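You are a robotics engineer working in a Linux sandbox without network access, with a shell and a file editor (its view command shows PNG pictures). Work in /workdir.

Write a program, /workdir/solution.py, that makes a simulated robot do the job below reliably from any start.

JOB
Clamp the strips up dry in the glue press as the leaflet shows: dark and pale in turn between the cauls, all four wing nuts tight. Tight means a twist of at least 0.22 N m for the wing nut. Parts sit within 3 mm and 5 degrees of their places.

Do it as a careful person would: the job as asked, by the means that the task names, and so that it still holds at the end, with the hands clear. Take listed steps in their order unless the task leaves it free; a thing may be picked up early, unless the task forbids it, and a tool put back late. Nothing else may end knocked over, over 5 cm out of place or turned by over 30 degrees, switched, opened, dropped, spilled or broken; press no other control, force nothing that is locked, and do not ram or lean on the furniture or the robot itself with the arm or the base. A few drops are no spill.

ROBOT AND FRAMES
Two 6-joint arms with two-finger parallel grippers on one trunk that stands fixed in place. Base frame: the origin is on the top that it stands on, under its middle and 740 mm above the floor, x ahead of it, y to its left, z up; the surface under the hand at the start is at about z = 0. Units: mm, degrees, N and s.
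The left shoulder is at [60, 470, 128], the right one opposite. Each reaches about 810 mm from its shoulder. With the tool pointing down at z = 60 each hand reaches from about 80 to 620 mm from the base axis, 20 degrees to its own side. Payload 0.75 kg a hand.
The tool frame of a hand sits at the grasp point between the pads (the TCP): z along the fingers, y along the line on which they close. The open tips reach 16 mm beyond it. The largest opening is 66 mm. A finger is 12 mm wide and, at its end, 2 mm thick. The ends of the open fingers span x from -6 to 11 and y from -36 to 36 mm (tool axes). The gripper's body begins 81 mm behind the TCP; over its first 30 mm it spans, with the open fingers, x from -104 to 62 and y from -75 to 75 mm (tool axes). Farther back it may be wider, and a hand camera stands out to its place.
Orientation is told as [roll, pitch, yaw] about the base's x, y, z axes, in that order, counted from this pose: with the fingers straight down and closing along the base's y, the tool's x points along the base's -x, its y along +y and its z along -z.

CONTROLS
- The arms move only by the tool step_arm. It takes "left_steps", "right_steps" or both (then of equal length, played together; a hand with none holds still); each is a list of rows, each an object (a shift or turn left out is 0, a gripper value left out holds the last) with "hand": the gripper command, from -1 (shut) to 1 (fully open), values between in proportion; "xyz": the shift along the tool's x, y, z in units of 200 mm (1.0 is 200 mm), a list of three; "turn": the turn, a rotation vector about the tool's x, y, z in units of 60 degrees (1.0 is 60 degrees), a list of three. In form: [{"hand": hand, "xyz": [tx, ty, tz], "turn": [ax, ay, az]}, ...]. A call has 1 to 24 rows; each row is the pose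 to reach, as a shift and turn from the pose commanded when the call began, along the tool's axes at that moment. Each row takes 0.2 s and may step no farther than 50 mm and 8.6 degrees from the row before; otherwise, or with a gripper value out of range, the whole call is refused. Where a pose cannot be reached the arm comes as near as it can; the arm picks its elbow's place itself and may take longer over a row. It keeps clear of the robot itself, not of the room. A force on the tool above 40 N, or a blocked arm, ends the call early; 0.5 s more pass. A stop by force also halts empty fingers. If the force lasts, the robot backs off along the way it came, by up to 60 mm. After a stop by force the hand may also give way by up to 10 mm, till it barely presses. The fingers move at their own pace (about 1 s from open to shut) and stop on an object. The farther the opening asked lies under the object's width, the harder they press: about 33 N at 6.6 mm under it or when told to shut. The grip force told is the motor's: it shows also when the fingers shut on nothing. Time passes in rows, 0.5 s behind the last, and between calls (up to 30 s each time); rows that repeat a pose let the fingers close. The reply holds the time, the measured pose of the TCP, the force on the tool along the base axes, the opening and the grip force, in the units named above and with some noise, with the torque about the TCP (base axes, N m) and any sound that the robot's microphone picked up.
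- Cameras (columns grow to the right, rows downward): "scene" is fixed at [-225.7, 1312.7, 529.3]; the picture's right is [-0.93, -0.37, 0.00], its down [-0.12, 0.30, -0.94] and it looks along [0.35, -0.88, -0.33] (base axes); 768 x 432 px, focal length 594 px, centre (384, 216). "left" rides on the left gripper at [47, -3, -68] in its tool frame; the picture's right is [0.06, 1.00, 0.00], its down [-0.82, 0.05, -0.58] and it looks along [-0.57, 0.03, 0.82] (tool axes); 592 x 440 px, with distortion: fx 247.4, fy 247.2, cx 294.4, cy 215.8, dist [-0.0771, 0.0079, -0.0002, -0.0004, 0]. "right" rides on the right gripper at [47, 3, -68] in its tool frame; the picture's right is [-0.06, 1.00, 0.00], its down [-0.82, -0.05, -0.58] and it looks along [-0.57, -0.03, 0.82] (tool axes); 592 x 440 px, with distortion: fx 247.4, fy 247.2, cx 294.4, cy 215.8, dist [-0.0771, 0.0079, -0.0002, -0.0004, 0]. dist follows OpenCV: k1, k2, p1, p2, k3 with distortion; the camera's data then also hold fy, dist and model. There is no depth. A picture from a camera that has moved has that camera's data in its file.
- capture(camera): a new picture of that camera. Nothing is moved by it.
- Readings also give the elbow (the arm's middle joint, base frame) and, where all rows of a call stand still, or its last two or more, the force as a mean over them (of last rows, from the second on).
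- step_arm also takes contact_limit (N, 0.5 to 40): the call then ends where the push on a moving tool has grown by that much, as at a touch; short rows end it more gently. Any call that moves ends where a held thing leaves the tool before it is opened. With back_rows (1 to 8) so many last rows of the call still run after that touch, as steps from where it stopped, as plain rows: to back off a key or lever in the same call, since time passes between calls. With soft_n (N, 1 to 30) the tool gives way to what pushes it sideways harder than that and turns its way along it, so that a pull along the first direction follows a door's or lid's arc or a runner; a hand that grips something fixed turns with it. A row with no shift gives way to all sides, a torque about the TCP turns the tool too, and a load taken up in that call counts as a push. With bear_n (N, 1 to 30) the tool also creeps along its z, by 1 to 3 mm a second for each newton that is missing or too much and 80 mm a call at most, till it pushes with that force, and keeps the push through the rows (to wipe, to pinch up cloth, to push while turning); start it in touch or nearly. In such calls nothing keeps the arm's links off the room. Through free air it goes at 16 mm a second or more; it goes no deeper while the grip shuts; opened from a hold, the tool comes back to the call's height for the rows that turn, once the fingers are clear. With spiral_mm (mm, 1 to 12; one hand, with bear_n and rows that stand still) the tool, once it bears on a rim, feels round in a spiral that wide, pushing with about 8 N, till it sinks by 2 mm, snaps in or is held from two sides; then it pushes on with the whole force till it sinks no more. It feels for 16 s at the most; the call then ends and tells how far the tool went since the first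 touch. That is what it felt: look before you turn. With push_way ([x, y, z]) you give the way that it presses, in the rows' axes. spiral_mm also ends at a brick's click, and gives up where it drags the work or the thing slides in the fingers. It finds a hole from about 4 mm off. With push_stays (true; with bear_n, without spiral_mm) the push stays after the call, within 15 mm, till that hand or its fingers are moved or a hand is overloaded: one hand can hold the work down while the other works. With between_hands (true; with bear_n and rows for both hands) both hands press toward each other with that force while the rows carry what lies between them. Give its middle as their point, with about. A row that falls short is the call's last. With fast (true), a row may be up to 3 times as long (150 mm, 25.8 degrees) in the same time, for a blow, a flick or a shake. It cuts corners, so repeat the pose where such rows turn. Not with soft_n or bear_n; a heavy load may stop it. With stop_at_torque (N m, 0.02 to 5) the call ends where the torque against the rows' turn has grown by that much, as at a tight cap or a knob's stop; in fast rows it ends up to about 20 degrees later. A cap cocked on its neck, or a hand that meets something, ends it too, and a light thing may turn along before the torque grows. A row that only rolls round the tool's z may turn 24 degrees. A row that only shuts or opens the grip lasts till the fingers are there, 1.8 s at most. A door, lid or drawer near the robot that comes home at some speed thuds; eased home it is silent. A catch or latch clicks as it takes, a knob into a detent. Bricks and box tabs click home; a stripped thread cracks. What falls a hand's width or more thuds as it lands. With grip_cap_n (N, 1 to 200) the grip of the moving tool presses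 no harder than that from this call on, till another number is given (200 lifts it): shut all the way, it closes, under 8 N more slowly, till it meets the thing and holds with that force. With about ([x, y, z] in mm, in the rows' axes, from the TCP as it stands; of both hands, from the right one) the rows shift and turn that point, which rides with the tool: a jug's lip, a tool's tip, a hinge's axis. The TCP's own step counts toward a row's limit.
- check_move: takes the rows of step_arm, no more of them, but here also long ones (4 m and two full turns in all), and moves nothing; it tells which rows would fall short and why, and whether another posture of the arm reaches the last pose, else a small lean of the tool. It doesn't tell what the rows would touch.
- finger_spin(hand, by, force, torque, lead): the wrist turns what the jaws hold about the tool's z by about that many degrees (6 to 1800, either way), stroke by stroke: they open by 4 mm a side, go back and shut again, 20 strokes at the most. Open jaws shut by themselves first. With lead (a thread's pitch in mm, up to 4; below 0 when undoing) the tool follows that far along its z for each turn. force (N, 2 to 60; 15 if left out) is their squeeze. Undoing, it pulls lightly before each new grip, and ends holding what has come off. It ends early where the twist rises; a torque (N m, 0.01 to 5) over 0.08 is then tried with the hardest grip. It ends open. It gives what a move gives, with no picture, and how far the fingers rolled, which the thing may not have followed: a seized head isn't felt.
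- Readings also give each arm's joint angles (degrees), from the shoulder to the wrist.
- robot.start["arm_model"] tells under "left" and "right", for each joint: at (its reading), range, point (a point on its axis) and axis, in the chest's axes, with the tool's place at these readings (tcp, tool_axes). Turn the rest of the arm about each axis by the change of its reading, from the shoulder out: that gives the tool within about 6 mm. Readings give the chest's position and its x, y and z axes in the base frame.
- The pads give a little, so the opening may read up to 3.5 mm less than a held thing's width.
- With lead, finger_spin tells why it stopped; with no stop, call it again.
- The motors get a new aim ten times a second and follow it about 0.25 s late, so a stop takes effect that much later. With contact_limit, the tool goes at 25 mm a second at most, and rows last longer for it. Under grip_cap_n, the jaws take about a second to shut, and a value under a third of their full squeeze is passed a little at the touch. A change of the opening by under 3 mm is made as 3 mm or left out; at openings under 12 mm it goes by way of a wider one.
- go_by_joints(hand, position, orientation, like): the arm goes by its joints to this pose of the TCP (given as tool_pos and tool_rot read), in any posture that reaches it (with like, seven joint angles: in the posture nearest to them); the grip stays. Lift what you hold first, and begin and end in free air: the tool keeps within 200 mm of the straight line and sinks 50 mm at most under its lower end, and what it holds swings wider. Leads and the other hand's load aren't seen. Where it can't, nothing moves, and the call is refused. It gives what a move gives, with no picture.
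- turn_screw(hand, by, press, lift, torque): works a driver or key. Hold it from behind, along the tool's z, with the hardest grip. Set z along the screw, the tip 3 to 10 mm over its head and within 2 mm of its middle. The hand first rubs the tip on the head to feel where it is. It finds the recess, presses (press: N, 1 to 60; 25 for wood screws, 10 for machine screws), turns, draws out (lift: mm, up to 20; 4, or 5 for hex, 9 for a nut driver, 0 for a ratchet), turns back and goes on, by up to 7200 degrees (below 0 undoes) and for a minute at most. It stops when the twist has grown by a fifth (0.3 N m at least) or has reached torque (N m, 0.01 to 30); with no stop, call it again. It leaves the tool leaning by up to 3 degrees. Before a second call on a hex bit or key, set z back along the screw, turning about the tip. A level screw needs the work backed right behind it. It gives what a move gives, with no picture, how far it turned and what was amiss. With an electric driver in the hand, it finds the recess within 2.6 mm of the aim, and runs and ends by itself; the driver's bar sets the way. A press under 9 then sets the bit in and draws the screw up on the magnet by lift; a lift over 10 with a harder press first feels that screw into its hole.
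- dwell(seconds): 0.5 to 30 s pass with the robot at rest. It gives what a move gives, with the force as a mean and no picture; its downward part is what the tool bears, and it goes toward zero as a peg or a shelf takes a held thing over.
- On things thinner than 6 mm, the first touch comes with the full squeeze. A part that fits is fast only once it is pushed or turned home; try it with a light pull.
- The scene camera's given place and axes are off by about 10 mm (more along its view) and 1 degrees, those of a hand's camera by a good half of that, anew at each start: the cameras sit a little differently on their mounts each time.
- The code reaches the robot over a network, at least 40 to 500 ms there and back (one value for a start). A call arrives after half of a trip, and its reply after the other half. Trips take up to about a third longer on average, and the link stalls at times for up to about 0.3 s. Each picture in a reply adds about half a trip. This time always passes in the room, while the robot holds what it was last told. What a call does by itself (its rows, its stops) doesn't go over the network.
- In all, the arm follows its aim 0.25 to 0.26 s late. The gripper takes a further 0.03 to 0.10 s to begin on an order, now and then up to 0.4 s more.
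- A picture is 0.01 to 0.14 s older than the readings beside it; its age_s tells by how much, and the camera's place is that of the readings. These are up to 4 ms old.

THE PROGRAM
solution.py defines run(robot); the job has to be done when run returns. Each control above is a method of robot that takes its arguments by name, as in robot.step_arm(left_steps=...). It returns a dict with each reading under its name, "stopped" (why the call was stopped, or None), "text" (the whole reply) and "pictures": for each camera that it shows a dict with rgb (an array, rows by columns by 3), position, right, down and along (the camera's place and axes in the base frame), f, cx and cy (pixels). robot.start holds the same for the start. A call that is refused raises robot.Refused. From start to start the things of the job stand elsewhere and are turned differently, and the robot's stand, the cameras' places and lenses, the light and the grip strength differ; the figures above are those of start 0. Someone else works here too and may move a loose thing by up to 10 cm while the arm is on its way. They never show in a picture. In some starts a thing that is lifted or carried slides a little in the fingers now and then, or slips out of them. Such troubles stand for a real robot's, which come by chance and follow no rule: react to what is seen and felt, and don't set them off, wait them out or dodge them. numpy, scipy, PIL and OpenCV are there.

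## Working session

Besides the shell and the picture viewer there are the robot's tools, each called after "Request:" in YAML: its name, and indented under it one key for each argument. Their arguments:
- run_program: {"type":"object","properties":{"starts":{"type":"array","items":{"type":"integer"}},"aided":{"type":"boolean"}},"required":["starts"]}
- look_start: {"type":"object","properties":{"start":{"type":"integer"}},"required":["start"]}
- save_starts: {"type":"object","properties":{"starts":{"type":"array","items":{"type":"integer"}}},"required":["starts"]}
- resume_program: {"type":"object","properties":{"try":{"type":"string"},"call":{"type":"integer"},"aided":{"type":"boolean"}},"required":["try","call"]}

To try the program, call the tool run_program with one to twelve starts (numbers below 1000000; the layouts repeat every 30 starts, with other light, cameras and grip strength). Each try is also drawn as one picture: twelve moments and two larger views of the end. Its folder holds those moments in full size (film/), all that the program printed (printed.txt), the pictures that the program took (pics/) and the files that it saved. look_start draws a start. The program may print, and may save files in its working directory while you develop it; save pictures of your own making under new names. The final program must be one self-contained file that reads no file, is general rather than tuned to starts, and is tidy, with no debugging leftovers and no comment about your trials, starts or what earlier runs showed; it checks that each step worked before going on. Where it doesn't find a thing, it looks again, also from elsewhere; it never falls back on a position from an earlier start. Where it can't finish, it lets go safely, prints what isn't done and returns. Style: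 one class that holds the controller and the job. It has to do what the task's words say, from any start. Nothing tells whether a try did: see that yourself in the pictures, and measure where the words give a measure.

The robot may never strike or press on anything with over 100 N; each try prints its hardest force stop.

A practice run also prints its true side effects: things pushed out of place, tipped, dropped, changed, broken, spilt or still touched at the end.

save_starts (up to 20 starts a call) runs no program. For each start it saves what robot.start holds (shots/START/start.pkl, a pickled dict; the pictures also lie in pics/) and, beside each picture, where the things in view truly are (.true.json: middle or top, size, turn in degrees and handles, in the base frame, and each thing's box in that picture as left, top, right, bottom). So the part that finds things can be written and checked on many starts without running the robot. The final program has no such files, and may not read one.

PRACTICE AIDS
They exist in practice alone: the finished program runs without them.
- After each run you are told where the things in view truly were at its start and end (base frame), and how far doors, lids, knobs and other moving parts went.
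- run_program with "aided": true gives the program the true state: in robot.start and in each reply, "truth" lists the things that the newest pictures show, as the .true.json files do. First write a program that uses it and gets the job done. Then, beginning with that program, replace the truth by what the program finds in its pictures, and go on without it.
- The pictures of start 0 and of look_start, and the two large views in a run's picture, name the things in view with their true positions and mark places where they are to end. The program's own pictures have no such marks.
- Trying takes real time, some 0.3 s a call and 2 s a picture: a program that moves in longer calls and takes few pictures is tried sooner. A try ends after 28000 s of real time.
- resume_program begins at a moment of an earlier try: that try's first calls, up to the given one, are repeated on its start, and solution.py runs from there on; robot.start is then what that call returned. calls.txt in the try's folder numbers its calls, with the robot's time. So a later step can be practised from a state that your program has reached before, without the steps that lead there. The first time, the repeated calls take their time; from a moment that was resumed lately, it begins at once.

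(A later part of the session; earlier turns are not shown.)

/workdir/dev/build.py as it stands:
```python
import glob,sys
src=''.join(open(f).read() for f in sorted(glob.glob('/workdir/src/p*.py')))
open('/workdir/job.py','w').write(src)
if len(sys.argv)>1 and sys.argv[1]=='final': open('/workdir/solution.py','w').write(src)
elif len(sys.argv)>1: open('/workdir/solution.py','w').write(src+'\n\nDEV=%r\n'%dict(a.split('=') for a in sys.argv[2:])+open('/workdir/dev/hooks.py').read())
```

```bash
cd /workdir; cat src/p1*.py src/p2*.py
```

```text
"""Clamp dark and pale strips up dry in the glue press.

The arms read their own place poorly, so the hand cameras do the measuring: the
edges of known shapes are fitted to each picture, and one Kalman filter holds the
errors of both arms and the poses of all parts.  Lengths are in mm, angles in
degrees, poses are 4 x 4 matrices, and a twist is a shift followed by a turn.
"""
import contextlib
import itertools
import math
from types import SimpleNamespace

import cv2
import numpy as np
from scipy.ndimage import gaussian_filter1d
from scipy.spatial import ConvexHull
from scipy.spatial.transform import Rotation

RAD = math.pi / 180
UP = np.array([0.0, 0.0, 1.0])


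class Trouble(Exception):
    """A step did not work; the message says which."""


class NoWay(Trouble):
    """A move could not be planned; nothing has moved."""


class Record(SimpleNamespace):
    """Plain data that is compared by identity."""

    __eq__, __ne__, __hash__ = object.__eq__, object.__ne__, object.__hash__


# ---------------------------------------------------------------- geometry

def frame(position=(0, 0, 0), turn=(0, 0, 0)):
    pose = np.eye(4)
    pose[:3, :3] = cv2.Rodrigues(np.asarray(turn, float) * RAD)[0]
    pose[:3, 3] = position
    return pose


def turned(x=0, y=0, z=0):
    return frame(turn=(x, y, z))


def shifted(pose, shift):
    pose = pose.copy()
    pose[:3, 3] += shift
    return pose


def twisted(pose, twist, pivot):
    """The pose turned about a point and shifted, all in its parent's frame."""
    return frame(pivot + twist[:3], twist[3:]) @ shifted(pose, -pivot)


def inverse(pose):
    result = np.eye(4)
    result[:3, :3] = pose[:3, :3].T
    result[:3, 3] = -pose[:3, 3] @ pose[:3, :3]
    return result


def apply(pose, points):
    return np.asarray(points, float) @ pose[:3, :3].T + pose[:3, 3]


def turn_between(start, end):
    return Rotation.from_matrix(end[:3, :3] @ start[:3, :3].T).as_rotvec(degrees=True)


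def blend(start, end, share):
    twist = np.r_[end[:3, 3] - start[:3, 3], turn_between(start, end)]
    return twisted(start, share * twist, start[:3, 3])


def size(vector):
    return float(np.linalg.norm(vector))


def unit(vector):
    return np.asarray(vector, float) / size(vector)


def heading(vector):
    return math.atan2(vector[1], vector[0]) / RAD


def lean(pose):
    """How far the z axis of a pose is from the vertical."""
    return math.acos(min(1.0, abs(pose[2, 2]))) / RAD


def lever(axes, origin, centre):
    """Matrix that restates a twist about origin, along axes, as one about centre."""
    matrix = np.zeros((6, 6))
    matrix[:3, :3] = matrix[3:, 3:] = axes
    matrix[:3, 3:] = np.cross(axes.T, centre - origin).T * RAD
    return matrix


def project(view, points):
    """Pixels of base-frame points; those out of the lens's field go far outside."""
    local = apply(inverse(view.camera), points)
    depth = np.maximum(local[..., 2], 1.0)
    x, y = np.clip(local[..., 0] / depth, -3, 3), np.clip(local[..., 1] / depth, -3, 3)
    r = x * x + y * y
    k1, k2, p1, p2, k3 = view.distortion
    gain = 1 + r * (k1 + r * (k2 + r * k3))
    u = x * gain + 2 * p1 * x * y + p2 * (r + 2 * x * x)
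    v = y * gain + 2 * p2 * x * y + p1 * (r + 2 * y * y)
    pixels = np.stack([u, v], -1) * view.focal + view.centre
    pixels[local[..., 2] < 10] = -1e3
    return pixels


def in_picture(view, pixels, border=5):
    return ((pixels > border) & (pixels < np.array(view.rgb.shape[1::-1]) - 1 - border)).all(-1)


def sample(image, pixels):
    pixels = pixels.astype(np.float32)
    return cv2.remap(image, pixels[..., 0], pixels[..., 1], cv2.INTER_LINEAR,
                     borderMode=cv2.BORDER_REPLICATE)


# -------------------------------------------------------------------- arms

UPPER_ARM, FOREARM, HAND_LENGTH = (60.0, 0.0, 300.0), 300.0, 200.0
REACH = 603.0
JOINT_LOW = np.array([-120, -100, 12, -120, 12, -170])
JOINT_HIGH = np.array([120, 67, 170, 120, 122, 170])
TOOL_DOWN = turned(y=180)
FLANGE = frame((HAND_LENGTH, 0, 0), (0, 90, 0))
PINCH = np.array([4.0, 0.0, 12.0])
FINGERTIP = 15.5
OPEN = 66.0


def joint_frames(side, q):
    """Frames of the six joints and of the tool, seen from the shoulder."""
    links = [turned(z=-side * q[0]), turned(y=q[1]), frame(UPPER_ARM, (0, q[2] - 90, 0)),
             frame((FOREARM, 0, 0), (-side * q[3], 0, 0)), turned(y=q[4]),
             turned(x=-side * q[5]), FLANGE]
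    return list(itertools.accumulate(links, np.matmul))


def joint_twists(side, frames, centre):
    """Twist about centre that one degree of each joint gives, one to a column."""
    axes = np.array([sign * pose[:3, axis] for pose, axis, sign in
                     zip(frames, (2, 1, 1, 0, 1, 0), (-side, 1, 1, -side, 1, -side))])
    origins = np.array([pose[:3, 3] for pose in frames[:6]])
    return np.hstack([np.cross(axes, centre - origins) * RAD, axes]).T


def joint_angles(side, tool):
    """Elbow-up joint angles for a tool pose seen from the shoulder, and the stretch."""
    x, y, z = tool[:3, 3] - HAND_LENGTH * tool[:3, 2]
    upper, crank = size(UPPER_ARM), math.atan2(UPPER_ARM[0], UPPER_ARM[2])
    stretch = math.sqrt(x * x + y * y + z * z)
    bend = math.acos(max(-1, min(1, (stretch ** 2 - upper ** 2 - FOREARM ** 2) / (2 * upper * FOREARM))))
    swing = math.atan2(y, x)
    shoulder = (math.atan2(math.hypot(x, y), z) - crank
                - math.atan2(FOREARM * math.sin(bend), upper + FOREARM * math.cos(bend)))
    forearm = turned(z=swing / RAD) @ turned(y=(shoulder + bend + crank) / RAD - 90)
    wrist = forearm[:3, :3].T @ tool[:3, :3] @ FLANGE[:3, :3].T
    q = [-side * swing, shoulder, bend + crank, -side * math.atan2(wrist[1, 0], -wrist[2, 0]),
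         math.acos(max(-1, min(1, wrist[0, 0]))), -side * math.atan2(wrist[0, 1], wrist[0, 2])]
    return np.array(q) / RAD, stretch


def joint_lag(side, q):
    """How far each joint sags under the arm's weight, and how far friction holds it back."""
    frames = joint_frames(side, q)
    masses = ((frames[2][:3, 3], 0.8), (frames[3][:3, 3], 0.5), (apply(frames[6], (-15, 0, -110)), 0.9))
    torque = np.zeros(6)
    for (point, mass), carried_by in zip(masses, (2, 3, 6)):
        torque[:carried_by] -= joint_twists(side, frames, point)[2, :carried_by] / RAD * mass * 9.81e-3
    sag = torque * (0, 0.11, 0.2, 0.5, 0.6, 0)
    friction = np.abs(torque) * (0, 0.07, 0.1, 0, 0.1, 0) + (0.2, 0.06, 0.08, 0.13, 0.08, 0.3)
    return sag, friction


def hand_pose(position, facing=0, tilt=0):
    """Tool pose with the camera looking toward facing and the fingers tilted that way."""
    return frame(position, (0, 0, facing)) @ turned(y=-tilt) @ TOOL_DOWN


# ------------------------------------------------------------------ shapes
# An edge is a row of samples: point, tangent, the way to its darker side, weight.

def line(start, end, darker=(0, 0, 0), weight=1.0):
    start, end = np.array(start, float), np.array(end, float)
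    length, tangent = size(end - start), unit(end - start)
    trim = min(1.5, length / 4)
    along = np.linspace(trim, length - trim, int(length) + 1)[:, None]
    return np.hstack([start + along * tangent, np.tile(np.r_[tangent, darker, weight], (len(along), 1))])


def ring(centre, radius, darker=0, weight=1.0):
    """A level circle; darker is 1 for its outside, -1 for its inside, 0 if unknown."""
    angles = np.linspace(0, 2 * math.pi, int(radius * 8), endpoint=False)
    out = np.c_[np.cos(angles), np.sin(angles), 0 * angles]
    return np.c_[centre + radius * out, np.cross(UP, out), darker * out, np.full(len(out), weight)]


def outline(length, width, z):
    a, b = length / 2, width / 2
    return ([line((-a, s * b, z), (a, s * b, z), (0, s, 0)) for s in (1, -1)]
            + [line((s * a, -b, z), (s * a, b, z), (s, 0, 0), max(1, a / b / 2)) for s in (1, -1)])


def box(xs, ys, zs):
    return np.array(list(itertools.product(xs, ys, zs)), float)


def post(x, y, radius, zs):
    return np.array([(x + radius * math.cos(a), y + radius * math.sin(a), z)
                     for a in np.arange(12) * math.pi / 6 for z in zs])


def make_shape(solids, edges=(), rounds=(), spacing=5.0):
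    """Convex solids given by their corners, sharp edges, and upright cones (x, y, r0, z0, r1, z1)."""
    hulls, cloud = [ConvexHull(corners) for corners in solids], []
    for hull in hulls:
        for a, b, c in hull.points[hull.simplices]:
            steps = np.linspace(0, 1, int(max(size(b - a), size(c - a), size(c - b)) / spacing) + 2)
            s, t = (grid.reshape(-1, 1) for grid in np.meshgrid(steps, steps))
            cloud.append((a + s * (b - a) + t * (c - a))[(s + t)[:, 0] < 1.001])
    cloud, corners = np.vstack(cloud), np.vstack(solids)
    cloud = cloud[np.unique(np.round(cloud / (0.7 * spacing)), axis=0, return_index=True)[1]]
    centre = (corners.min(0) + corners.max(0)) / 2
    return Record(planes=[np.unique(np.round(hull.equations, 4), axis=0) for hull in hulls],
                  bounds=[(hull.min_bound, hull.max_bound) for hull in hulls],
                  corners=corners, cloud=np.vstack([cloud, corners]), centre=centre,
                  radius=np.linalg.norm(corners - centre, axis=1).max(),
                  edges=np.vstack([np.zeros((0, 10)), *edges]), rounds=rounds)


def resting(shape, attitude, yaws):
    """Poses in which a shape rests on the table with its middle over the origin."""
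    pose = shifted(attitude, -apply(attitude, shape.centre))
    return [turned(z=yaw) @ shifted(pose, -apply(pose, shape.corners)[:, 2].min() * UP) for yaw in yaws]


def propped(shape, attitudes, step):
    """Poses in which a fallen shape has its foot on the table and leans on something else."""
    return [pose for attitude in attitudes for pose in resting(shape, attitude, range(0, 360, step))]


# Besides its solids and edges, a part has keys (the points that must meet their places), rests and props
# (its usual and its odd poses), a face (points that show its colour) and holds (point, facings, width).

def plank_shape(length, width, thickness, hole_at, hole):
    half = thickness / 2
    holes = [ring((s * hole_at, 0, z), hole, -1, 3) for z in (half, -half) for s in (1, -1)]
    shape = make_shape([box((-length / 2, length / 2), (-width / 2, width / 2), (-half, half))],
                       outline(length, width, half) + holes[:2])
    shape.all_edges = np.vstack(outline(length, width, half) + outline(length, width, -half) + holes + [
        line((x, y, -half), (x, y, half), weight=2) for x, y, _ in shape.corners[::2]])
    shape.width, shape.thickness = width, thickness
    shape.keys = np.array([(hole_at, 0, -half), (-hole_at, 0, -half)])
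    shape.rests = resting(shape, np.eye(4), range(0, 180, 3))
    shape.props = propped(shape, [turned(y=pitch) @ turned(x=roll) for pitch, roll in
                                  ((9, 0), (18, 0), (28, 0), (40, 0), (0, 25), (11, 22), (11, -22), (0, 90))], 4)
    shape.steep = propped(shape, [turned(y=pitch) @ turned(x=roll) for pitch in (0, 11, 22, 34)
                                  for roll in (-22, 22, 45, 68, 90, 112, 135)], 4)
    shape.holds = [((share * length, 0, 0), (0, 180), width) for share in (0, -0.2, 0.2, -0.35, 0.35)]
    shape.face = box(np.linspace(-0.3, 0.3, 13) * length, np.linspace(-0.3, 0.3, 5) * width, [half])
    return shape


def nut_shape():
    wing = [(8, 11), (14.5, 22.5), (19.5, 23), (23, 19.5), (23, 11.5), (12, 3), (9, 2.5)]
    solids = [post(0, 0, 9, (0, 11))]
    edges = [ring((0, 0, z), radius, darker) for z in (0, 11) for radius, darker in ((9, 0), (4, -1))]
    for s in (1, -1):
        solids.append(np.array([(s * r, y, z) for r, z in wing for y in (2, -2)]))
        edges += [line((s * a[0], y, a[1]), (s * b[0], y, b[1])) for y in (2, -2) for a, b in zip(wing, wing[1:])]
    shape = make_shape(solids, edges, [(0, 0, 9, 0, 9, 11)], 3.0)
    shape.keys = np.zeros((1, 3))
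    shape.rests = resting(shape, np.eye(4), range(0, 180, 10))
    for tipped, rolled in ((90, 0), (90, 19), (90, -19), (120, 0)):
        shape.rests += resting(shape, turned(x=tipped) @ turned(z=rolled), range(0, 360, 12))
    shape.props = propped(shape, [turned(x=tipped) @ turned(z=rolled) for tipped in (35, 65, 115, 155)
                                  for rolled in (0, 45, 90, 135)], 20)
    shape.holds = ([((0, 0, 15.5), (90, 270), 46), ((0, 0, 5.5), (-30, 0, 30, 150, 180, 210), 18)]
                   + [((x, 0, 15), (0, 180), 4) for x in (-17, 17)])
    shape.face = np.vstack([post(0, 0, 6.5, [5.5]), box((-19, -15, 15, 19), [0], (12, 16))])
    return shape


def pin_shape():
    ends = np.vstack([post(0, 0, 3.4, (-51, 51)), post(0, 0, 5, (-45, 45))])
    shape = make_shape([ends], [ring((0, 0, -51), 3.5, 1, 3), ring((0, 0, 51), 3.5)],
                       [(0, 0, 5, -44, 5, 44), (0, 0, 3.5, -51, 5, -45), (0, 0, 5, 45, 3.5, 51)], 3.0)
    shape.keys, shape.thickness = np.array([(0, 0, -51.0), (0, 0, 51.0)]), 10
    shape.rests = resting(shape, turned(y=90), range(0, 180, 3)) + resting(shape, np.eye(4), [0])
    shape.props = propped(shape, [turned(y=tipped) for tipped in (81, 71, 60, 48, 35, 20)], 5)
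    shape.holds = [((0, 0, z), range(0, 360, 20), 10) for z in (0, -31, 31)]
    shape.face = box([0], [0], range(-30, 45, 4))
    return shape


def washer_shape():
    shape = make_shape([post(0, 0, 14, (-1.5, 1.5))],
                       [ring((0, 0, 1.5), 14, 1), ring((0, 0, 1.5), 4.3, -1, 2)], spacing=3.0)
    shape.keys, shape.thickness = np.array([(0, 0, -1.5)]), 3
    shape.rests = resting(shape, np.eye(4), [0])
    shape.props = propped(shape, [turned(y=tipped) for tipped in (20, 40, 60)], 30)
    shape.holds = [((0, 0, 0), range(0, 360, 15), 28)]
    shape.face = post(0, 0, 9, [1.5])
    return shape


def yawed(most, step):
    return [turned(z=yaw) for yaw in range(-most, most + 1, step)]


def finger_shape():
    """The finger on the tool's +y side, with the face of its tip at y = 0."""
    tip, knuckle = box((-1.3, 8.5), (0, 1.8), [FINGERTIP]), box((-22.2, 20.2), (5.7, 26.2), [-42])
    return make_shape([np.vstack([tip, knuckle]), np.vstack([knuckle, box((-33, 33), (2, 28), (-58, -84))])])


PRESS_TOP, STUD_TOP, RACK_TOP, HOLE_DEPTH = 28.0, 141.5, 18.0, 22.0
PIN_TOP, STACK_TOP, BATTEN_TOP, WASHER_TOP = 108.5, 112.0, 128.0, 131.0
WING_SPAN, HUB, PITCH = 46.0, 18.0, 1.25
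STUDS = [(x, y) for y in (64, -64) for x in (-42, 42)]
PIN_HOLES = [(0, 88), (0, -88)]
RACK_ROW = (93, 31, -31, -93)

PRESS = make_shape(
    [box((-62, 62), (-125, 125), (0, PRESS_TOP))] + [post(x, y, 4, (PRESS_TOP, STUD_TOP)) for x, y in STUDS],
    outline(124, 250, PRESS_TOP) + [ring((x, y, PRESS_TOP), 5.5, -1, 3) for x, y in PIN_HOLES]
    + [ring((x, y, PRESS_TOP), 4, -1, 3) for x in (48, -48) for y in (110, -110)],
    [(x, y, 4, PRESS_TOP + 3, 4, STUD_TOP - 2) for x, y in STUDS])
RACK = make_shape([box((-50, 50), (-160, 160), (0, RACK_TOP)), box((-33, -23), (-112, 112), (RACK_TOP, 26))],
                  outline(100, 320, RACK_TOP))
LEAFLET = make_shape(
    [np.vstack([box((0, 155), (-210, 210), (0, 6)), box((150, 155), (-210, 210), [266])])],
    [line((0, -210, 6), (0, 210, 6), (-1, 0, 0))]
    + [line((0, s * 210, 6), (75, s * 210, 136), (0, s, 0), 2) for s in (1, -1)], spacing=8.0)
MAST = make_shape([post(0, 0, 60, (0, 60)), np.vstack([post(0, 0, 35, [60]), post(-100, 0, 35, [500])])],
                  spacing=10.0)
ARM_FOOT = make_shape([post(0, 0, 115, (0, 22)), post(0, 0, 75, (22, 170))], spacing=10.0)
PALM = make_shape([box((-41, 26), (-78, 78), (-120, -82)), box((-24, 24), (-52, 52), (-84, -66)),
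                   box((-38, 38), (-38, 38), (-235, -120)), box((-124, -40), (-23, 23), (-148, -94)),
                   box((43, 61), (-11, 11), (-88, -66))], spacing=10.0)
FINGER = finger_shape()
HAND_CORNERS = np.vstack([PALM.corners, box((-1.3, 8.5), (-35, 35), [FINGERTIP])])
STRIP, CAUL = plank_shape(210, 44, 10, 88, 5.5), plank_shape(210, 44, 12, 88, 5.5)
BATTEN = plank_shape(116, 28, 16, 42, 5)
PIN, WASHER, NUT = pin_shape(), washer_shape(), nut_shape()


def finger_outline(width):
    """The edges of both fingers that stand out against a bright wall, in the tool frame."""
    edges = []
    for s in (1, -1):
        for start, end, darker in (((-3.31, 0.41, 10), (-19.68, 5.01, -35), (0, 1, 0)),
                                   ((9.65, 4.1, 10), (14.74, 14.74, -15), (0, -1, -1))):
            ends = (np.array([start, end]) + (0, width / 2, 0)) * (1, s, 1)
            edges.append(line(*ends, unit(darker) * (1, s, 1)))
    return Record(planes=[], edges=np.vstack(edges), rounds=(), centre=np.zeros(3), radius=60.0)


def hand_parts(width):
    """The hand's solids as (pose in the tool frame, shape)."""
    finger = frame((0, width / 2, 0))
    return [(finger, FINGER), (np.diag([1, -1, 1, 1]) @ finger, FINGER), (np.eye(4), PALM)]


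def on_side(shape, pose):
    """Whether this is a plank that has a narrow side uppermost."""
    return shape in PLANK_COUNTS and pose[2, 1] > 0.8 * abs(pose[2, 2])


def edges_shown(shape, pose, eye):
    """The sharp edges of a shape, and the outlines that its cones show to an eye."""
    edges, eye = [shape.all_edges if on_side(shape, pose) else shape.edges], apply(inverse(pose), eye)
    for x, y, low_radius, low, high_radius, high in shape.rounds:
        radius, way = low_radius + (high_radius - low_radius) * (eye[2] - low) / (high - low), eye[:2] - (x, y)
        if abs(radius) < 0.8 * size(way):
            for s in (1, -1):
                out = turned(z=heading(way) + s * math.acos(radius / size(way)) / RAD)[:3, 0]
                edges.append(line((x, y, low) + low_radius * out, (x, y, high) + high_radius * out))
        elif low_radius != high_radius:
            radius, z = max((low_radius, low), (high_radius, high))
            edges.append(ring((x, y, z), radius))
    return np.vstack(edges)


def crossing(planes, eye, points, grow):
    """Where sight lines (0 at the eye, 1 at the point) enter and leave a solid; inf if they miss."""
    slope = (points - eye) @ planes[:, :3].T
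    at = (grow - planes[:, :3] @ eye - planes[:, 3]) / np.where(np.abs(slope) < 1e-9, 1e-9, slope)
    enter, leave = np.where(slope < 0, at, -1e9).max(1), np.where(slope >= 0, at, 1e9).min(1)
    hit = (enter < leave) & (leave > 0)
    return np.where(hit, enter, np.inf), np.where(hit, leave, np.inf)


def visible(eye, points, bodies):
    """Which points are neither hidden by a body nor seen close past its outline."""
    seen = np.ones(len(points), bool)
    lengths = np.linalg.norm(points - eye, axis=1)
    for pose, shape in bodies:
        offset = apply(pose, shape.centre) - eye
        along = np.clip((points - eye) @ offset / lengths, 0, lengths)
        near = np.flatnonzero(seen & (offset @ offset - along * (2 * (points - eye) @ offset / lengths - along)
                                      < (shape.radius + 2) ** 2))
        local_eye, local = apply(inverse(pose), eye), apply(inverse(pose), points[near])
        for planes in shape.planes if len(near) else ():
            seen[near] &= (((1 - crossing(planes, local_eye, local, -0.3)[0]) * lengths[near] < 0.5)
                           & (crossing(planes, local_eye, local, 1.5)[1] > 1))
    return seen


def raised(shape, pose):
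    """Whether this is a plank off the table or a washer that leans, so that it may be darker than its surroundings."""
    return pose[2, 3] > 12 if shape in PLANK_COUNTS else shape is WASHER and lean(pose) > 15


def seen_from_above(shape, pose):
    """Points of a shape as seen from above, and what is expected of the layers of a view at them."""
    edges = edges_shown(shape, pose, 1000 * UP)
    edges = edges[visible(1000 * UP, apply(pose, edges[:, :3]), [(pose, shape)])]
    edges = edges[::max(1, len(edges) // 120)]
    edges[:, 6:9] *= (edges[:, 9:] > 2.5) | (not raised(shape, pose))
    (tx, ty), darker = ((edges[:, k:k + 3] @ pose[:2, :3].T).T for k in (3, 6))
    either = ~edges[:, 6:9].any(1)
    wanted = np.c_[-darker.T, either * (ty * ty - tx * tx), either * -2 * tx * ty, 0 * tx]
    points, wanted = edges[:, :3], wanted * edges[:, 9:] / edges[:, 9].sum()
    if shape is PIN:
        # Any straight edge looks much like a pin, so its colour has to single it out.
        core = box([0], [0], range(-48, 49, 4))
        points, wanted = np.vstack([points, core]), np.vstack([0.4 * wanted, [np.eye(5)[4] / len(core)] * len(core)])
    return apply(pose, points), wanted


def gap_to(cloud, parts, most=30.0):
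    """The least distance from a cloud of points to solids given as (pose, shape)."""
    gap = most
    for pose, shape in parts:
        offsets = cloud - apply(pose, shape.centre)
        local = apply(inverse(pose), cloud[np.einsum("ij,ij->i", offsets, offsets) < (shape.radius + most) ** 2])
        for planes, (low, high) in zip(shape.planes, shape.bounds):
            margin = max(gap, 0)
            near = local[((local > low - margin) & (local < high + margin)).all(1)]
            if len(near):
                gap = min(gap, (near @ planes[:, :3].T + planes[:, 3]).max(1).min())
    return gap
```

```bash
cd /workdir/dev; python3 build.py dev resume=/workdir/runs/062_start39/state_17_740.pkl recover=1 last=18; ls ../runs/062_start45/*.pkl ../runs/062_start40/*.pkl; grep -n "DROP\|recover\|Trying\|found" ../runs/062_start39/log.txt | tail -22 | head -12
```

```text
../runs/062_start40/state_01_66.pkl
../runs/062_start40/state_02_101.pkl
../runs/062_start40/state_02_126.pkl
../runs/062_start40/state_03_137.pkl
../runs/062_start40/state_03_153.pkl
../runs/062_start40/state_04_187.pkl
../runs/062_start40/state_05_212.pkl
../runs/062_start40/state_06_243.pkl
../runs/062_start40/state_06_259.pkl
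../runs/062_start40/state_06_333.pkl
../runs/062_start40/state_06_406.pkl
../runs/062_start40/state_06_479.pkl
../runs/062_start40/state_06_551.pkl
../runs/062_start45/state_00_68.pkl
../runs/062_start45/state_01_138.pkl
../runs/062_start45/state_02_170.pkl
../runs/062_start45/state_02_188.pkl
../runs/062_start45/state_03_229.pkl
../runs/062_start45/state_04_260.pkl
../runs/062_start45/state_05_286.pkl
../runs/062_start45/state_06_312.pkl
../runs/062_start45/state_07_339.pkl
../runs/062_start45/state_08_367.pkl
../runs/062_start45/state_09_398.pkl
../runs/062_start45/state_09_414.pkl
../runs/062_start45/state_09_436.pkl
../runs/062_start45/state_10_477.pkl
../runs/062_start45/state_11_512.pkl
../runs/062_start45/state_12_539.pkl
../runs/062_start45/state_13_570.pkl
../runs/062_start45/state_14_580.pkl
../runs/062_start45/state_14_604.pkl
../runs/062_start45/state_15_613.pkl
../runs/062_start45/state_15_632.pkl
../runs/062_start45/state_16_674.pkl
../runs/062_start45/state_16_694.pkl
../runs/062_start45/state_16_755.pkl
../runs/062_start45/state_17_788.pkl
../runs/062_start45/state_17_797.pkl
../runs/062_start45/state_17_805.pkl
../runs/062_start45/state_17_813.pkl
../runs/062_start45/state_17_821.pkl
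699:found washer 1489 moved [ 0.03  0.14 -0.2 ] lean 49 placed False
705:found washer 1507 moved [-0.09 -0.06  0.38] lean 49 placed False
711:found washer 1525 moved [ 0.08  0.09 -0.38] lean 49 placed False
717:found washer 1543 moved [-0.01  0.01  0.01] lean 49 placed False
723:found washer 1561 moved [-0.01 -0.04  0.29] lean 49 placed False
729:found washer 1579 moved [ 0.02 -0.02 -0.05] lean 49 placed False
735:found washer 1597 moved [ 0.01  0.01 -0.28] lean 49 placed False
741:found washer 1615 moved [-0.08  0.03  0.17] lean 49 placed False
747:found washer 1633 moved [ 0.04 -0.04  0.05] lean 49 placed False
753:found washer 1651 moved [-0.04  0.05  0.07] lean 49 placed False
754:Trying again, as the hand did not get a washer.
755:   [1651] recover
```

```bash
cd /workdir; cat src/p3*.py src/p4*.py
```

```text
# --------------------------------------------------------------------- job
# Spreads are standard deviations of a twist.

SLACK = np.array([0.4, 0.4, 0.4, 0.08, 0.08, 0.08])
GRAIN = np.array([0.06, 0.06, 0.06, 0.03, 0.03, 0.03])
LOOSE = (2, 2, 3, 7, 7, 4)
SLIPS = ((1.5, 0.3, 1.5, 1, 3, 1), (6, 0.5, 6, 2, 15, 2))
FAINT, SEEN, FAIR, SURE = 0.32, 0.45, 0.5, 0.62
HOVER, ASLANT = 45.0, 35.0
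TIGHT, TWIST_PER_DEGREE = 0.36, 0.08
WHOLE_TABLE = (340, 0), (300, 680)
SMALL_PARTS = {PIN: "guide pin", WASHER: "washer", NUT: "wing nut"}
PLANKS = {"green caul": CAUL, "dark strip": STRIP, "pale strip": STRIP, "cross batten": BATTEN}
PLANK_COUNTS = {CAUL: 2, STRIP: 6, BATTEN: 2}
LAYERS = ["green caul"] + ["dark strip", "pale strip"] * 3 + ["green caul"]


def flat(shift, turn):
    """Spread of a thing that lies on a known level."""
    return np.array([shift, shift, 0.1, 0.03, 0.03, turn])


def darkness(colour):
    """A measure that is greater for the dark, reddish wood than for the pale, yellowish one."""
    red, green, blue = colour
    return math.atan2(red - green, green - blue) / RAD - 30 * math.log((green + 1) / 100)


def part_name(shape, colour, dark_from):
    """What a thing of this shape and colour is; None if it is no part of the job."""
    red, green, blue = colour
    if shape in (WASHER, NUT):
        return SMALL_PARTS[shape] if red - blue < 0.3 * red else None
    if shape in (PIN, BATTEN):
        return SMALL_PARTS.get(shape, "cross batten") if red > blue + 15 else None
    if green > red:
        return "green caul"
    return "dark strip" if darkness(colour) > dark_from else "pale strip"


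def stand_in(shape, placed=False):
    """A thing that is still being looked for."""
    return Record(shape=shape, slot=True, holder=None, placed=placed)


def make_grip(point, facing, tilt, width, opening, cost=0.0, play=0.0, about=np.eye(4), depth=0.0):
    """A tool pose in a thing's frame that pinches point, so much deeper; play is how far it may be raised."""
    tool = about @ hand_pose((0, 0, 0), facing, tilt)
    return Record(tool=shifted(tool, point - apply(tool, PINCH - depth * UP)), width=width, opening=opening,
                  play=play, cost=cost)


def make_goal(pose, rise, spare=0.0, cost=0.0, final=True):
    """A place for a thing: it comes in from rise above it, and may be let go up to spare above it."""
    return Record(pose=pose, rise=rise, spare=spare, cost=cost, final=final)


def plank_grips(shape):
    return [make_grip((along, 0, low - shape.thickness / 2), facing, tilt, shape.width, shape.width + spare,
                      (tilt / 25) ** 2 + abs(along) / 15 + (11 - spare) / 4 + (low - 4) / 3, 6)
            for facing in (0, 180) for tilt in range(-30, 41, 5) for spare in (11, 6)
            for along in (0, -18, 18, -40, 40) for low in (4, 12)[:1 + (shape is BATTEN)]]


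def side_grips(shape):
    """By the faces of a plank that stands on its narrow side."""
    return [make_grip((along, shape.width / 2 - 9, 0), facing, tilt, shape.thickness, shape.thickness + 14,
                      (tilt / 25) ** 2 + abs(along) / 15, 0, turned(x=-90))
            for facing in (0, 180) for tilt in range(-30, 41, 10) for along in (0, -18, 18, -40, 40)]


def touch_grips(shape, pose, way):
    """The fingertips on top of a part, spread along it or shut, to slide it this way without tipping it."""
    ends = apply(pose, shape.keys)
    top = frame(pose[:3, 3] + (shape.thickness / 2 + FINGERTIP - PINCH[2]) * UP, (0, 0, heading(ends[0] - ends[-1])))
    about, back = inverse(pose) @ top, -6 * (way @ top[:3, 1]) * (shape in PLANK_COUNTS)
    spread = min(40, 1.2 * shape.radius)
    return ([make_grip(apply(about, (0, back, 0)), facing, tilt, 0, spread, (tilt / 25) ** 2, 0, about)
             for facing in (90, 270) for tilt in range(-30, 41, 10)]
            + [make_grip(apply(about, (along * spread, back, 1)), facing, tilt, 0, 4,
                         3 + (tilt / 25) ** 2 + 4 * abs(along), 0, about)
               for facing in range(0, 360, 30) for tilt in (-30, 0, 20, 40) for along in (0, -0.6, 0.6)])


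def pin_grips():
    """Near either end of a pin; with the fingers tilted back the camera would look along it."""
    return [make_grip((0, 0, end * 31), facing, tilt, 10, 26, (tilt / 30) ** 2 + 3 * (tilt < 0), 3.5,
                      turned(x=90 - 90 * end))
            for end in (1, -1) for facing in range(0, 360, 15) for tilt in (*range(-10, 41, 10), 55)]


def washer_grips():
    return [make_grip((0, 0, 0), facing, tilt, 28, 38, (tilt / 25) ** 2, 6.5)
            for facing in range(0, 360, 15) for tilt in range(0, 36, 5)]


def nut_grips():
    """Across the wing tips of a nut that stands."""
    return [make_grip((0, 0, 14.5), facing, tilt, WING_SPAN, WING_SPAN + 11, ((tilt - 10) / 25) ** 2, depth=5)
            for facing in (90, 270) for tilt in range(-30, 51, 5)]


def lying_grips(about):
    """Across the wing tips of a nut that lies, or over the ends of its hub; about is level, with x along the hub."""
    rolled, _, tipped = about[:3, 2] / RAD
    return ([make_grip((0, 0, 15.5), facing, tilt, WING_SPAN, WING_SPAN + 11, (tilt / 45) ** 4 + (rolled / 4) ** 2,
                       8, about, 4) for facing in (0, 180) for tilt in range(-35, 56, 5)]
            + [make_grip(5.5 * UP + 7 * about[:3, 2], facing, tilt, 11, 19 + abs(tipped) / 3,
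                         (tilt / 30) ** 2 + (tipped / 6) ** 2, 0, about)
               for facing in (90, 270) for tilt in range(-40, 51, 10)])


def just_lifting(grips):
    """Ways that only lift a thing from where it lies."""
    return lambda thing: (grips, [make_goal(thing.pose, HOVER)])


def spare_grips(shape):
    """Every way of taking a part at all, for one that lies awkwardly."""
    return [make_grip(point, facing, tilt, width, width + spare, (11 - spare) / 4 + size(point - shape.centre) / 20, 7)
            for point, facings, width in shape.holds for facing in facings for tilt in range(-180, 180, 12)
            for spare in (11, 6)]


class GluePress:
    """Controls both arms and does the job."""

    def __init__(self, robot):
        self.robot = robot
        self.random = np.random.default_rng(0)
        self.cov = np.zeros((0, 0))
        self.blocks, self.things = [], []
        self.press, self.rack, self.dark_from = None, None, 44.0
        self.arms = [self.new_arm("left", 1), self.new_arm("right", -1)]

    # ------------------------------------------------------------ estimate

    def new_block(self, pose, spread, **more):
        """Six more unknowns for the filter: a pose in its parent's frame."""
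        block = Record(slot=slice(len(self.cov), len(self.cov) + 6), **more)
        self.cov = np.pad(self.cov, (0, 6))
        self.blocks.append(block)
        self.assume(block, pose, spread)
        return block

    def assume(self, block, pose, spread, pivot=(0, 0, 0)):
        """Start a block afresh; its twists turn about the pivot, given in its own frame."""
        block.pose, block.pivot = pose, np.array(pivot, float)
        self.cov[block.slot] = self.cov[:, block.slot] = 0
        self.doubt(block, spread)

    def doubt(self, block, spread):
        self.cov[block.slot, block.slot] += np.diag(np.square(spread))

    def new_thing(self, name, shape, pose, spread):
        thing = self.new_block(pose, spread, name=name, shape=shape, holder=None, placed=False, lost=False,
                               plan=None, least=SEEN)
        self.things.append(thing)
        return thing

    def new_arm(self, name, side):
        start = self.robot.start
        read = self.read_tool(start, name)
        arm = Record(name=name, side=side, shoulder=frame((60, side * 470, 128)), offset=np.zeros(6),
                     width=start[name + "_width"], asked=OPEN, at_work=True, wall=588.0,
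                     way=np.ones(6), trim=np.zeros((2, 6)), adrift=False, tried=[],
                     told_mount=inverse(read) @ self.read_camera(start["pictures"][name]))
        arm.q = self.read_joints(arm, read)
        arm.joints = self.new_block(None, np.zeros(6))
        arm.base, arm.mount = self.new_block(arm.shoulder, GRAIN), self.new_block(arm.told_mount, GRAIN)
        arm.slack = self.new_block(np.eye(4), SLACK)
        self.doubt_arm(arm)
        # The hand starts out commanded level, and sags below that.
        arm.command = self.read_joints(arm, hand_pose(read[:3, 3] + 7.8 * UP, start[name + "_tool_rot"][2]))
        return arm

    def doubt_arm(self, arm):
        self.assume(arm.joints, None, (1.5, 1.5, 1.5, 3, 3, 3))
        self.assume(arm.base, arm.base.pose, (5, 5, 4, 0.4, 0.4, 0))
        self.assume(arm.mount, arm.mount.pose, (5, 5, 7, 0.5, 0.5, 0.5))

    @staticmethod
    def read_tool(reply, name):
        roll, pitch, yaw = reply[name + "_tool_rot"]
        return frame(reply[name + "_tool_pos"], (0, 0, yaw)) @ turned(y=pitch) @ turned(x=roll) @ TOOL_DOWN

    @staticmethod
    def read_camera(picture):
        axes = np.array([picture["right"], picture["down"], picture["along"]], float).T
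        return frame(picture["position"], Rotation.from_matrix(axes).as_rotvec(degrees=True))

    @staticmethod
    def read_joints(arm, read):
        return joint_angles(arm.side, inverse(arm.shoulder) @ read)[0]

    def note_joints(self, arm, q):
        """Take new joint readings; what the arm model leaves unexplained fades with the way gone."""
        keep = math.exp(-np.abs(q - arm.q).max() / 15)
        arm.q, arm.slack.pose = q, blend(np.eye(4), arm.slack.pose, keep)
        self.cov[arm.slack.slot] *= keep
        self.cov[:, arm.slack.slot] *= keep
        self.doubt(arm.slack, SLACK * math.sqrt(1 - keep ** 2))

    @staticmethod
    def tool(arm, q=None):
        """Where the tool truly is at these joint readings."""
        q = arm.q if q is None else q
        return arm.base.pose @ joint_frames(arm.side, q + arm.offset)[-1] @ arm.slack.pose

    def where(self, thing):
        return self.tool(thing.holder) @ thing.pose if thing.holder else thing.pose

    def held(self, arm):
        return next((thing for thing in self.things if thing.holder is arm), None)

    def influence(self, block, arm, centre):
        """How the filter's unknowns twist a block (riding on an arm, or not) about centre."""
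        matrix, parent = np.zeros((6, len(self.cov))), np.eye(4)
        if arm:
            frames = [arm.base.pose @ pose for pose in joint_frames(arm.side, arm.q + arm.offset)]
            parent = frames[-1] @ arm.slack.pose
            matrix[:, arm.joints.slot] = joint_twists(arm.side, frames, centre)
            matrix[:, arm.base.slot] = lever(np.eye(3), arm.base.pose[:3, 3], centre)
            matrix[:, arm.slack.slot] = lever(frames[-1][:3, :3], parent[:3, 3], centre)
        if block.slot:
            matrix[:, block.slot] = lever(parent[:3, :3], apply(parent @ block.pose, block.pivot), centre)
        return matrix

    def trial(self, view, thing):
        """Fit a thing to the arm's present view, within what the filter allows."""
        arm, pose = view.arm, self.where(thing)
        view.camera = self.tool(arm) @ arm.mount.pose
        pivot = apply(pose, thing.pivot)
        effect = self.influence(thing, thing.holder, pivot) - self.influence(arm.mount, arm, pivot)
        before = effect @ self.cov @ effect.T + np.diag(GRAIN ** 2)
        return Record(**vars(self.fit([view], thing, pose, pivot, before)), effect=effect, before=before)

    def learn(self, view, fit):
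        gain = np.linalg.solve(fit.before, fit.effect @ self.cov).T
        change = gain @ fit.twist
        self.cov -= gain @ (fit.before - fit.cov) @ gain.T
        self.cov = (self.cov + self.cov.T) / 2
        for block in self.blocks:
            if block.pose is not None:
                block.pose = twisted(block.pose, change[block.slot], apply(block.pose, block.pivot))
        for arm in self.arms:
            arm.offset = arm.offset + change[arm.joints.slot]
        view.camera = self.tool(view.arm) @ view.arm.mount.pose

    def measure(self, view, thing, least=SEEN, shifts=()):
        """Learn from a thing in a view if it matches; it may have moved by one of the shifts (spreads)."""
        cov, options = self.cov, []
        for rank, spread in enumerate([np.zeros(6), *shifts]):
            self.cov = cov.copy()
            self.doubt(thing, spread) if rank else None
            fit = self.trial(view, thing)
            share = min(1, (fit.count + 1) / (options[0][1].count + 1)) if rank else 1
            options.append((fit.match * share - 0.06 * rank, fit, self.cov))
        _, fit, self.cov = max(options, key=lambda option: option[0])
        if fit.match < least:
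            self.cov = cov
            return None
        self.learn(view, fit)
        return fit

    # -------------------------------------------------------------- vision

    def snap(self, arm):
        picture = self.robot.capture(camera=arm.name)["pictures"][arm.name]
        self.note_joints(arm, self.read_joints(arm, self.read_camera(picture) @ inverse(arm.told_mount)))
        other = self.other(arm)
        return Record(arm=arm, q=arm.q, width=arm.width, rgb=np.asarray(picture["rgb"])[..., :3].astype(np.uint8),
                      focal=np.array([picture["f"], picture.get("fy", picture["f"])]),
                      centre=np.array([picture["cx"], picture["cy"]]), distortion=picture.get("dist", [0] * 5),
                      camera=self.tool(arm) @ arm.mount.pose,
                      other_hand=[(self.tool(other) @ pose, shape) for pose, shape in hand_parts(other.width)])

    def look(self, arm):
        """Take a picture, and place the camera by the press and the rack."""
        view = self.snap(arm)
        for fixture in (self.press, self.rack):
            self.measure(view, fixture)
        return view

    def in_the_way(self, view, but=None):
        """Everything known that can hide something in a view."""
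        tool = view.camera @ inverse(view.arm.mount.pose)
        return ([(tool @ pose, shape) for pose, shape in hand_parts(view.width)[:2]] + view.other_hand
                + [(self.where(thing), thing.shape) for thing in self.things if thing is not but and not thing.lost])

    def marks(self, view, thing, pose, pivot, spacing=3.0):
        """Evenly spaced points on the edges that a thing at this pose would show in a view."""
        eye = view.camera[:3, 3]
        edges = edges_shown(thing.shape, pose, eye)
        pixels = project(view, apply(pose, edges[:, :3]))
        way = np.minimum(np.linalg.norm(np.diff(pixels, axis=0, prepend=0), axis=1), spacing).cumsum()
        keep = np.unique(way // spacing, return_index=True)[1]
        keep = keep[in_picture(view, pixels[keep])]
        own = [(pose, thing.shape)] if thing.slot is None else self.in_the_way(view, thing) + [(pose, thing.shape)]
        keep = keep[visible(eye, apply(pose, edges[keep, :3]), own)]
        edges, pixels, points = edges[keep], pixels[keep], apply(pose, edges[keep, :3])
        slopes = np.stack([project(view, points + 0.01 * axis) - pixels for axis in np.eye(3)], -1) / 0.01
        tangents, darker = (np.einsum("nij,nj->ni", slopes, edges[:, k:k + 3] @ pose[:3, :3].T) for k in (3, 6))
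        normals = tangents[:, ::-1] * (-1, 1) / (np.linalg.norm(tangents, axis=1, keepdims=True) + 1e-9)
        polarity = np.sign((normals * darker).sum(1))
        if thing.slot and (thing.holder or thing.placed or raised(thing.shape, pose)):
            polarity = polarity * (edges[:, 9] > 2.5)
        pull = np.einsum("ni,nij->nj", normals, slopes)
        return Record(view=view, points=points, pixels=pixels, normals=normals, polarity=polarity,
                      weights=edges[:, 9], jacobian=np.c_[pull, np.cross(points - pivot, pull) * RAD])

    @staticmethod
    def probe(marks, reach):
        """The four strongest edges across each mark, where hue counts most: their offsets in pixels, and strengths."""
        steps = np.arange(-reach - 3, reach + 3.01, 0.5)
        across = marks.pixels[:, None] + steps[:, None] * marks.normals[:, None]
        along = (marks.normals[:, ::-1] * (-1, 1))[:, None]
        light = cv2.LUT(marks.view.rgb, (np.arange(256, dtype=np.float32) / 255) ** 2.2)
        profile = sum(sample(light, across + k * along) for k in (-1, 0, 1)) / 3
        slope = 2 * gaussian_filter1d(profile, 1.6, axis=1, order=1)
        steep = np.sqrt((slope ** 2).mean(2) + 5 * slope.var(2))
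        before, middle, after = steep[:, :-2], steep[:, 1:-1], steep[:, 2:]
        peaks = ((middle > before) & (middle >= after) & (np.abs(steps[1:-1]) <= reach)
                 & (slope.mean(2)[:, 1:-1] * marks.polarity[:, None] <= 0.2 * middle))
        contrast = peaks * middle * 116 / (profile[:, 1:-1].mean(2) + 0.005) ** 0.545
        bend = np.minimum(before - 2 * middle + after, -1e-6)
        offsets = steps[1:-1] + np.clip((before - after) / 4 / bend, -0.3, 0.3)
        best = np.argsort(-contrast, 1)[:, :4]
        return np.take_along_axis(offsets, best, 1), np.clip((np.take_along_axis(contrast, best, 1) - 1.5) / 6, 0, 1)

    @staticmethod
    def edge_map(view, blur):
        """Blurred edge directions of a view, with and without their sense."""
        smooth = cv2.GaussianBlur(view.rgb.astype(np.float32), (0, 0), 1.0)
        gx, gy = cv2.Sobel(smooth, -1, 1, 0, scale=1 / 8), cv2.Sobel(smooth, -1, 0, 1, scale=1 / 8)
        power = (gx * gx + gy * gy).mean(2, keepdims=True) + 9
        field = np.dstack([gx.mean(2), gy.mean(2), (gx * gx - gy * gy).mean(2), 2 * (gx * gy).mean(2)])
        field[..., :2] *= np.sqrt(power - 8.99)
        return cv2.GaussianBlur(field / power, (0, 0), blur) * math.hypot(1, blur / 1.5)

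    def hunt(self, all_marks, pivot, cov, doubt):
        """Random search, within a covariance, for the twist that lays the marks on edges."""
        values, vectors = np.linalg.eigh(cov)
        root, best = vectors * np.sqrt(np.maximum(values, 0)), np.zeros(6)
        for scale, count in ((1.2, 2000), (0.4, 700), (0.12, 500)):
            draws = np.vstack([best, best + scale * self.random.standard_normal((count, 6))])
            twists = draws @ root.T
            turns = Rotation.from_rotvec(twists[:, 3:], degrees=True).as_matrix()
            score, total = 0, 0
            for marks in all_marks:
                points = (marks.points - pivot) @ turns.transpose(0, 2, 1) + (pivot + twists[:, :3])[:, None]
                pixels = project(marks.view, points)
                field = sample(self.edge_map(marks.view, max(0.7, doubt * scale / 6)), pixels)
                (nx, ny), signed = marks.normals.T, marks.polarity != 0
                wanted = np.c_[-marks.normals * marks.polarity[:, None], nx * nx - ny * ny, 2 * nx * ny]
                wanted *= (marks.weights * np.where(signed, 0.5, 1))[:, None]
                score = score + np.einsum("dnk,nk,dn->d", field, wanted, in_picture(marks.view, pixels))
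                total += marks.weights.sum()
            best = draws[np.argmax(score / total - 0.004 * (draws ** 2).sum(1))]
        return root @ best

    def fit(self, views, thing, pose, pivot, cov):
        """The twist about pivot that lays a thing's edges on those in the views, and how well it does."""
        def marks_at(twist, spacing=3.0):
            found = (self.marks(view, thing, twisted(pose, twist, pivot), pivot + twist[:3], spacing) for view in views)
            found = [marks for marks in found if len(marks.points)]
            return found if sum(len(marks.points) for marks in found) * spacing >= 30 else []

        fit = Record(twist=np.zeros(6), cov=cov, match=0.0, count=0, pose=pose)
        all_marks = marks_at(fit.twist)
        if not all_marks:
            return fit
        jacobian = np.vstack([marks.jacobian for marks in all_marks])
        doubt = math.sqrt(np.percentile(((jacobian @ cov) * jacobian).sum(1), 80))
        if doubt > 2.5:
            fit.twist = self.hunt(marks_at(fit.twist, 3.0 + len(jacobian) / 60) or all_marks, pivot, cov, doubt)
        for reach, widths in ((6, (2.5, 2.5, 1.5, 1.5)), (3, (1.0, 1.0, 0.7, 0.7, 0.7))):
            all_marks, start = marks_at(fit.twist), fit.twist
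            if not all_marks:
                return fit
            jacobian = np.vstack([marks.jacobian for marks in all_marks])
            offsets, strengths = map(np.vstack, zip(*(self.probe(marks, reach) for marks in all_marks)))
            for width in widths:
                misses = (jacobian @ (fit.twist - start))[:, None] - offsets
                shares = strengths * np.exp(-0.5 * (misses / width) ** 2)
                found = shares.sum(1)
                matches = found / (found + 0.15) * strengths.max(1)
                weights = matches / width ** 2 / (1 + len(found) / 100)
                information = (jacobian.T * weights) @ jacobian
                push = jacobian.T @ (weights * (shares * misses).sum(1) / (found + 1e-9))
                fit.cov = cov @ np.linalg.inv(np.eye(6) + information @ cov)
                fit.twist = fit.cov @ (information @ fit.twist - push)
        weights = np.concatenate([marks.weights for marks in all_marks])
        fit.match = float(np.average(matches, weights=weights))
        if thing.shape in PLANK_COUNTS and not thing.placed and (weights > 1).sum() > 8:
            # Only its ends and holes tell whether a plank has moved along itself.
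            fit.match = min(fit.match, matches[weights > 1].mean() + 0.2)
        fit.count, fit.pose = len(matches), twisted(pose, fit.twist, pivot)
        return fit

    def unexplained(self, view):
        """A mask of a view that is 0 along the edges of known things."""
        mask = np.ones(view.rgb.shape[:2], np.float32)
        for thing in self.things:
            if not thing.lost:
                for pixel in self.marks(view, thing, self.where(thing), np.zeros(3)).pixels:
                    cv2.circle(mask, (round(pixel[0]), round(pixel[1])), 3, 0, -1)
        return cv2.GaussianBlur(mask, (0, 0), 1.0)

    def edge_layer(self, views, masks, grid):
        """What the views show on a level grid: edge directions with and without their sense, and streaks of wood."""
        field, cover = 0, 0.2
        for view, mask in zip(views, masks):
            eye, pixels, coarse = view.camera[:3, 3], project(view, grid), grid[::3, ::3]
            seen = visible(eye, coarse.reshape(-1, 3), self.in_the_way(view))
            seen = cv2.resize(seen.reshape(coarse.shape[:2]).astype(np.uint8), grid.shape[1::-1])
            seen = cv2.erode(seen * in_picture(view, pixels), np.ones((5, 5)))
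            weight = seen * ((eye[2] - grid[..., 2]) / np.linalg.norm(grid - eye, axis=2)) ** 2
            rgb = cv2.GaussianBlur(sample(view.rgb.astype(np.float32), pixels), (0, 0), 1.0)
            tones, warmth = np.dstack([rgb.mean(2), 4 * (rgb[..., 0] - rgb[..., 1])]), rgb[..., 0] - rgb[..., 2]
            streak = np.clip(cv2.morphologyEx(warmth, cv2.MORPH_TOPHAT, np.ones((13, 13))) / 40 - 0.2, 0, 1)
            slope = np.array([cv2.Sobel(tones, -1, 0, 1), cv2.Sobel(tones, -1, 1, 0)]) / 8
            keep, grey = sample(mask, pixels), slope[..., 0]
            gx, gy = slope * (keep / (np.linalg.norm(slope, axis=(0, 3)) + 3))[..., None]
            layers = [*(grey * keep / (np.hypot(*grey) + 3)), (gx * gx - gy * gy).sum(2), (2 * gx * gy).sum(2), streak]
            field, cover = field + weight * np.array(layers), cover + weight
        return (field / cover).astype(np.float32)

    def scan(self, views, shape, rests, centre, span, count, least=0.12, step=2.5):
        """Likely poses of a shape in an area, best first; rests are the poses to try, over the origin."""
        rim = int(shape.radius / step) + 2
        xs, ys = (middle + step * np.arange(-int(half / step) - rim, int(half / step) + rim + 1)
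                  for middle, half in zip(centre, span))
        rows, columns = len(xs) - 2 * rim, len(ys) - 2 * rim
        masks, layers, score, best, poses = [self.unexplained(view) for view in views], {}, -1, 0, []
        for index, rest in enumerate(rests):
            points, wanted = seen_from_above(shape, rest)
            total = np.zeros((rows, columns), np.float32)
            for (i, j, k), weights in zip(np.round(points / (step, step, 2.5)).astype(int) + (rim, rim, 0), wanted):
                if k not in layers:
                    grid = np.stack(np.broadcast_arrays(xs[:, None], ys, 2.5 * k), -1)
                    layers[k] = self.edge_layer(views, masks, grid)
                for layer, weight in zip(layers[k], weights):
                    if weight:
                        cv2.scaleAdd(layer[i:i + rows, j:j + columns], weight, total, total)
            best, score = np.where(total > score, index, best), np.maximum(total, score)
        while len(poses) < count and score.max() > least:
            i, j = np.unravel_index(score.argmax(), score.shape)
            poses.append(shifted(rests[best[i, j]], (xs[i + rim], ys[j + rim], 0)))
            cv2.circle(score, (int(j), int(i)), int(14 / step), 0, -1)
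        return poses

    def confirm(self, views, thing, pose, spread):
        """Refine a likely pose in the views that show it best."""
        shown = [len(self.marks(view, thing, pose, pose[:3, 3]).points) for view in views]
        best = [views[k] for k in np.argsort(shown)[::-1][:3]]
        fit = self.fit(best, thing, pose, pose[:3, 3], np.diag(np.square(spread)))
        fit.views = best
        return fit

    def colour(self, views, thing, pose):
        """The median colour of a thing's face."""
        points, colours = apply(pose, thing.shape.face), []
        for view in views:
            pixels = project(view, points)
            seen = in_picture(view, pixels) & visible(view.camera[:3, 3], points, self.in_the_way(view, thing))
            colours += list(sample(view.rgb, pixels[None])[0][seen])
        return np.median(colours, 0) if len(colours) > 5 else None
```

Request:
resume_program:
  try: "062_start39"
  call: 740

```text
start 39: the program ran to its end; ended at 1758 s after 41 calls; force stops 0; side effects: none; picture: runs/064_start39/film.png
truly, at the start (base frame, mm): green caul middle [267.0, 155.0, 6.0], turned 5.0 degrees; dark strip middle [289.0, 251.0, 5.0], turned 2.0 degrees; pale strip middle [286.0, -264.0, 5.0], turned -5.0 degrees; dark strip middle [315.0, 334.0, 5.0], turned -3.0 degrees; pale strip middle [301.0, -349.0, 5.0], turned 1.0 degrees; dark strip middle [382.0, 446.0, 5.0], turned -26.0 degrees; pale strip middle [297.0, -474.0, 5.0], turned -34.0 degrees; green caul middle [358.0, -189.0, 6.0], turned -4.0 degrees; cross batten middle [499.0, 295.0, 8.0], turned -178.0 degrees; cross batten middle [469.0, -348.0, 8.0], turned -100.0 degrees; guide pin middle [452.0, 164.0, 54.0], turned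 -89.0 degrees; guide pin middle [454.0, -116.0, 54.0], turned -89.0 degrees; wide washer middle [424.0, 116.0, 28.0], turned -89.0 degrees; wide washer middle [425.0, 54.0, 28.0], turned -89.0 degrees; wide washer middle [425.0, -8.0, 28.0], turned -89.0 degrees; wide washer middle [426.0, -70.0, 28.0], turned -89.0 degrees
truly, at the end (base frame, mm): green caul middle [244.0, -1.0, 106.0], turned -90.0 degrees; dark strip middle [243.0, 0.0, 45.0], turned -90.0 degrees; pale strip middle [244.0, -1.0, 55.0], turned 90.0 degrees; dark strip middle [244.0, 0.0, 65.0], turned -90.0 degrees; pale strip middle [244.0, -1.0, 75.0], turned 90.0 degrees; dark strip middle [244.0, 0.0, 85.0], turned -90.0 degrees; pale strip middle [244.0, -1.0, 95.0], turned 90.0 degrees; green caul middle [244.0, 0.0, 34.0], turned 90.0 degrees; cross batten middle [243.0, 64.0, 120.0], turned 180.0 degrees; cross batten middle [243.0, -64.0, 120.0], turned -179.0 degrees; guide pin middle [244.0, -88.0, 57.0], turned -123.0 degrees; wide washer middle [284.0, -64.0, 130.0], turned 85.0 degrees; wide washer middle [201.0, 63.0, 130.0], turned 158.0 degrees; wide washer middle [284.0, 64.0, 130.0], turned -29.0 degrees; wide washer middle [201.0, -64.0, 130.0], turned 164.0 degrees; wing nut middle [475.0, 117.0, 30.0], turned 0.0 degrees
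found washer 755 moved [-0.91 -0.22  1.59] lean 56 placed False
end: stage 19 call 781 pics 12 wall 47 cpu 13
```

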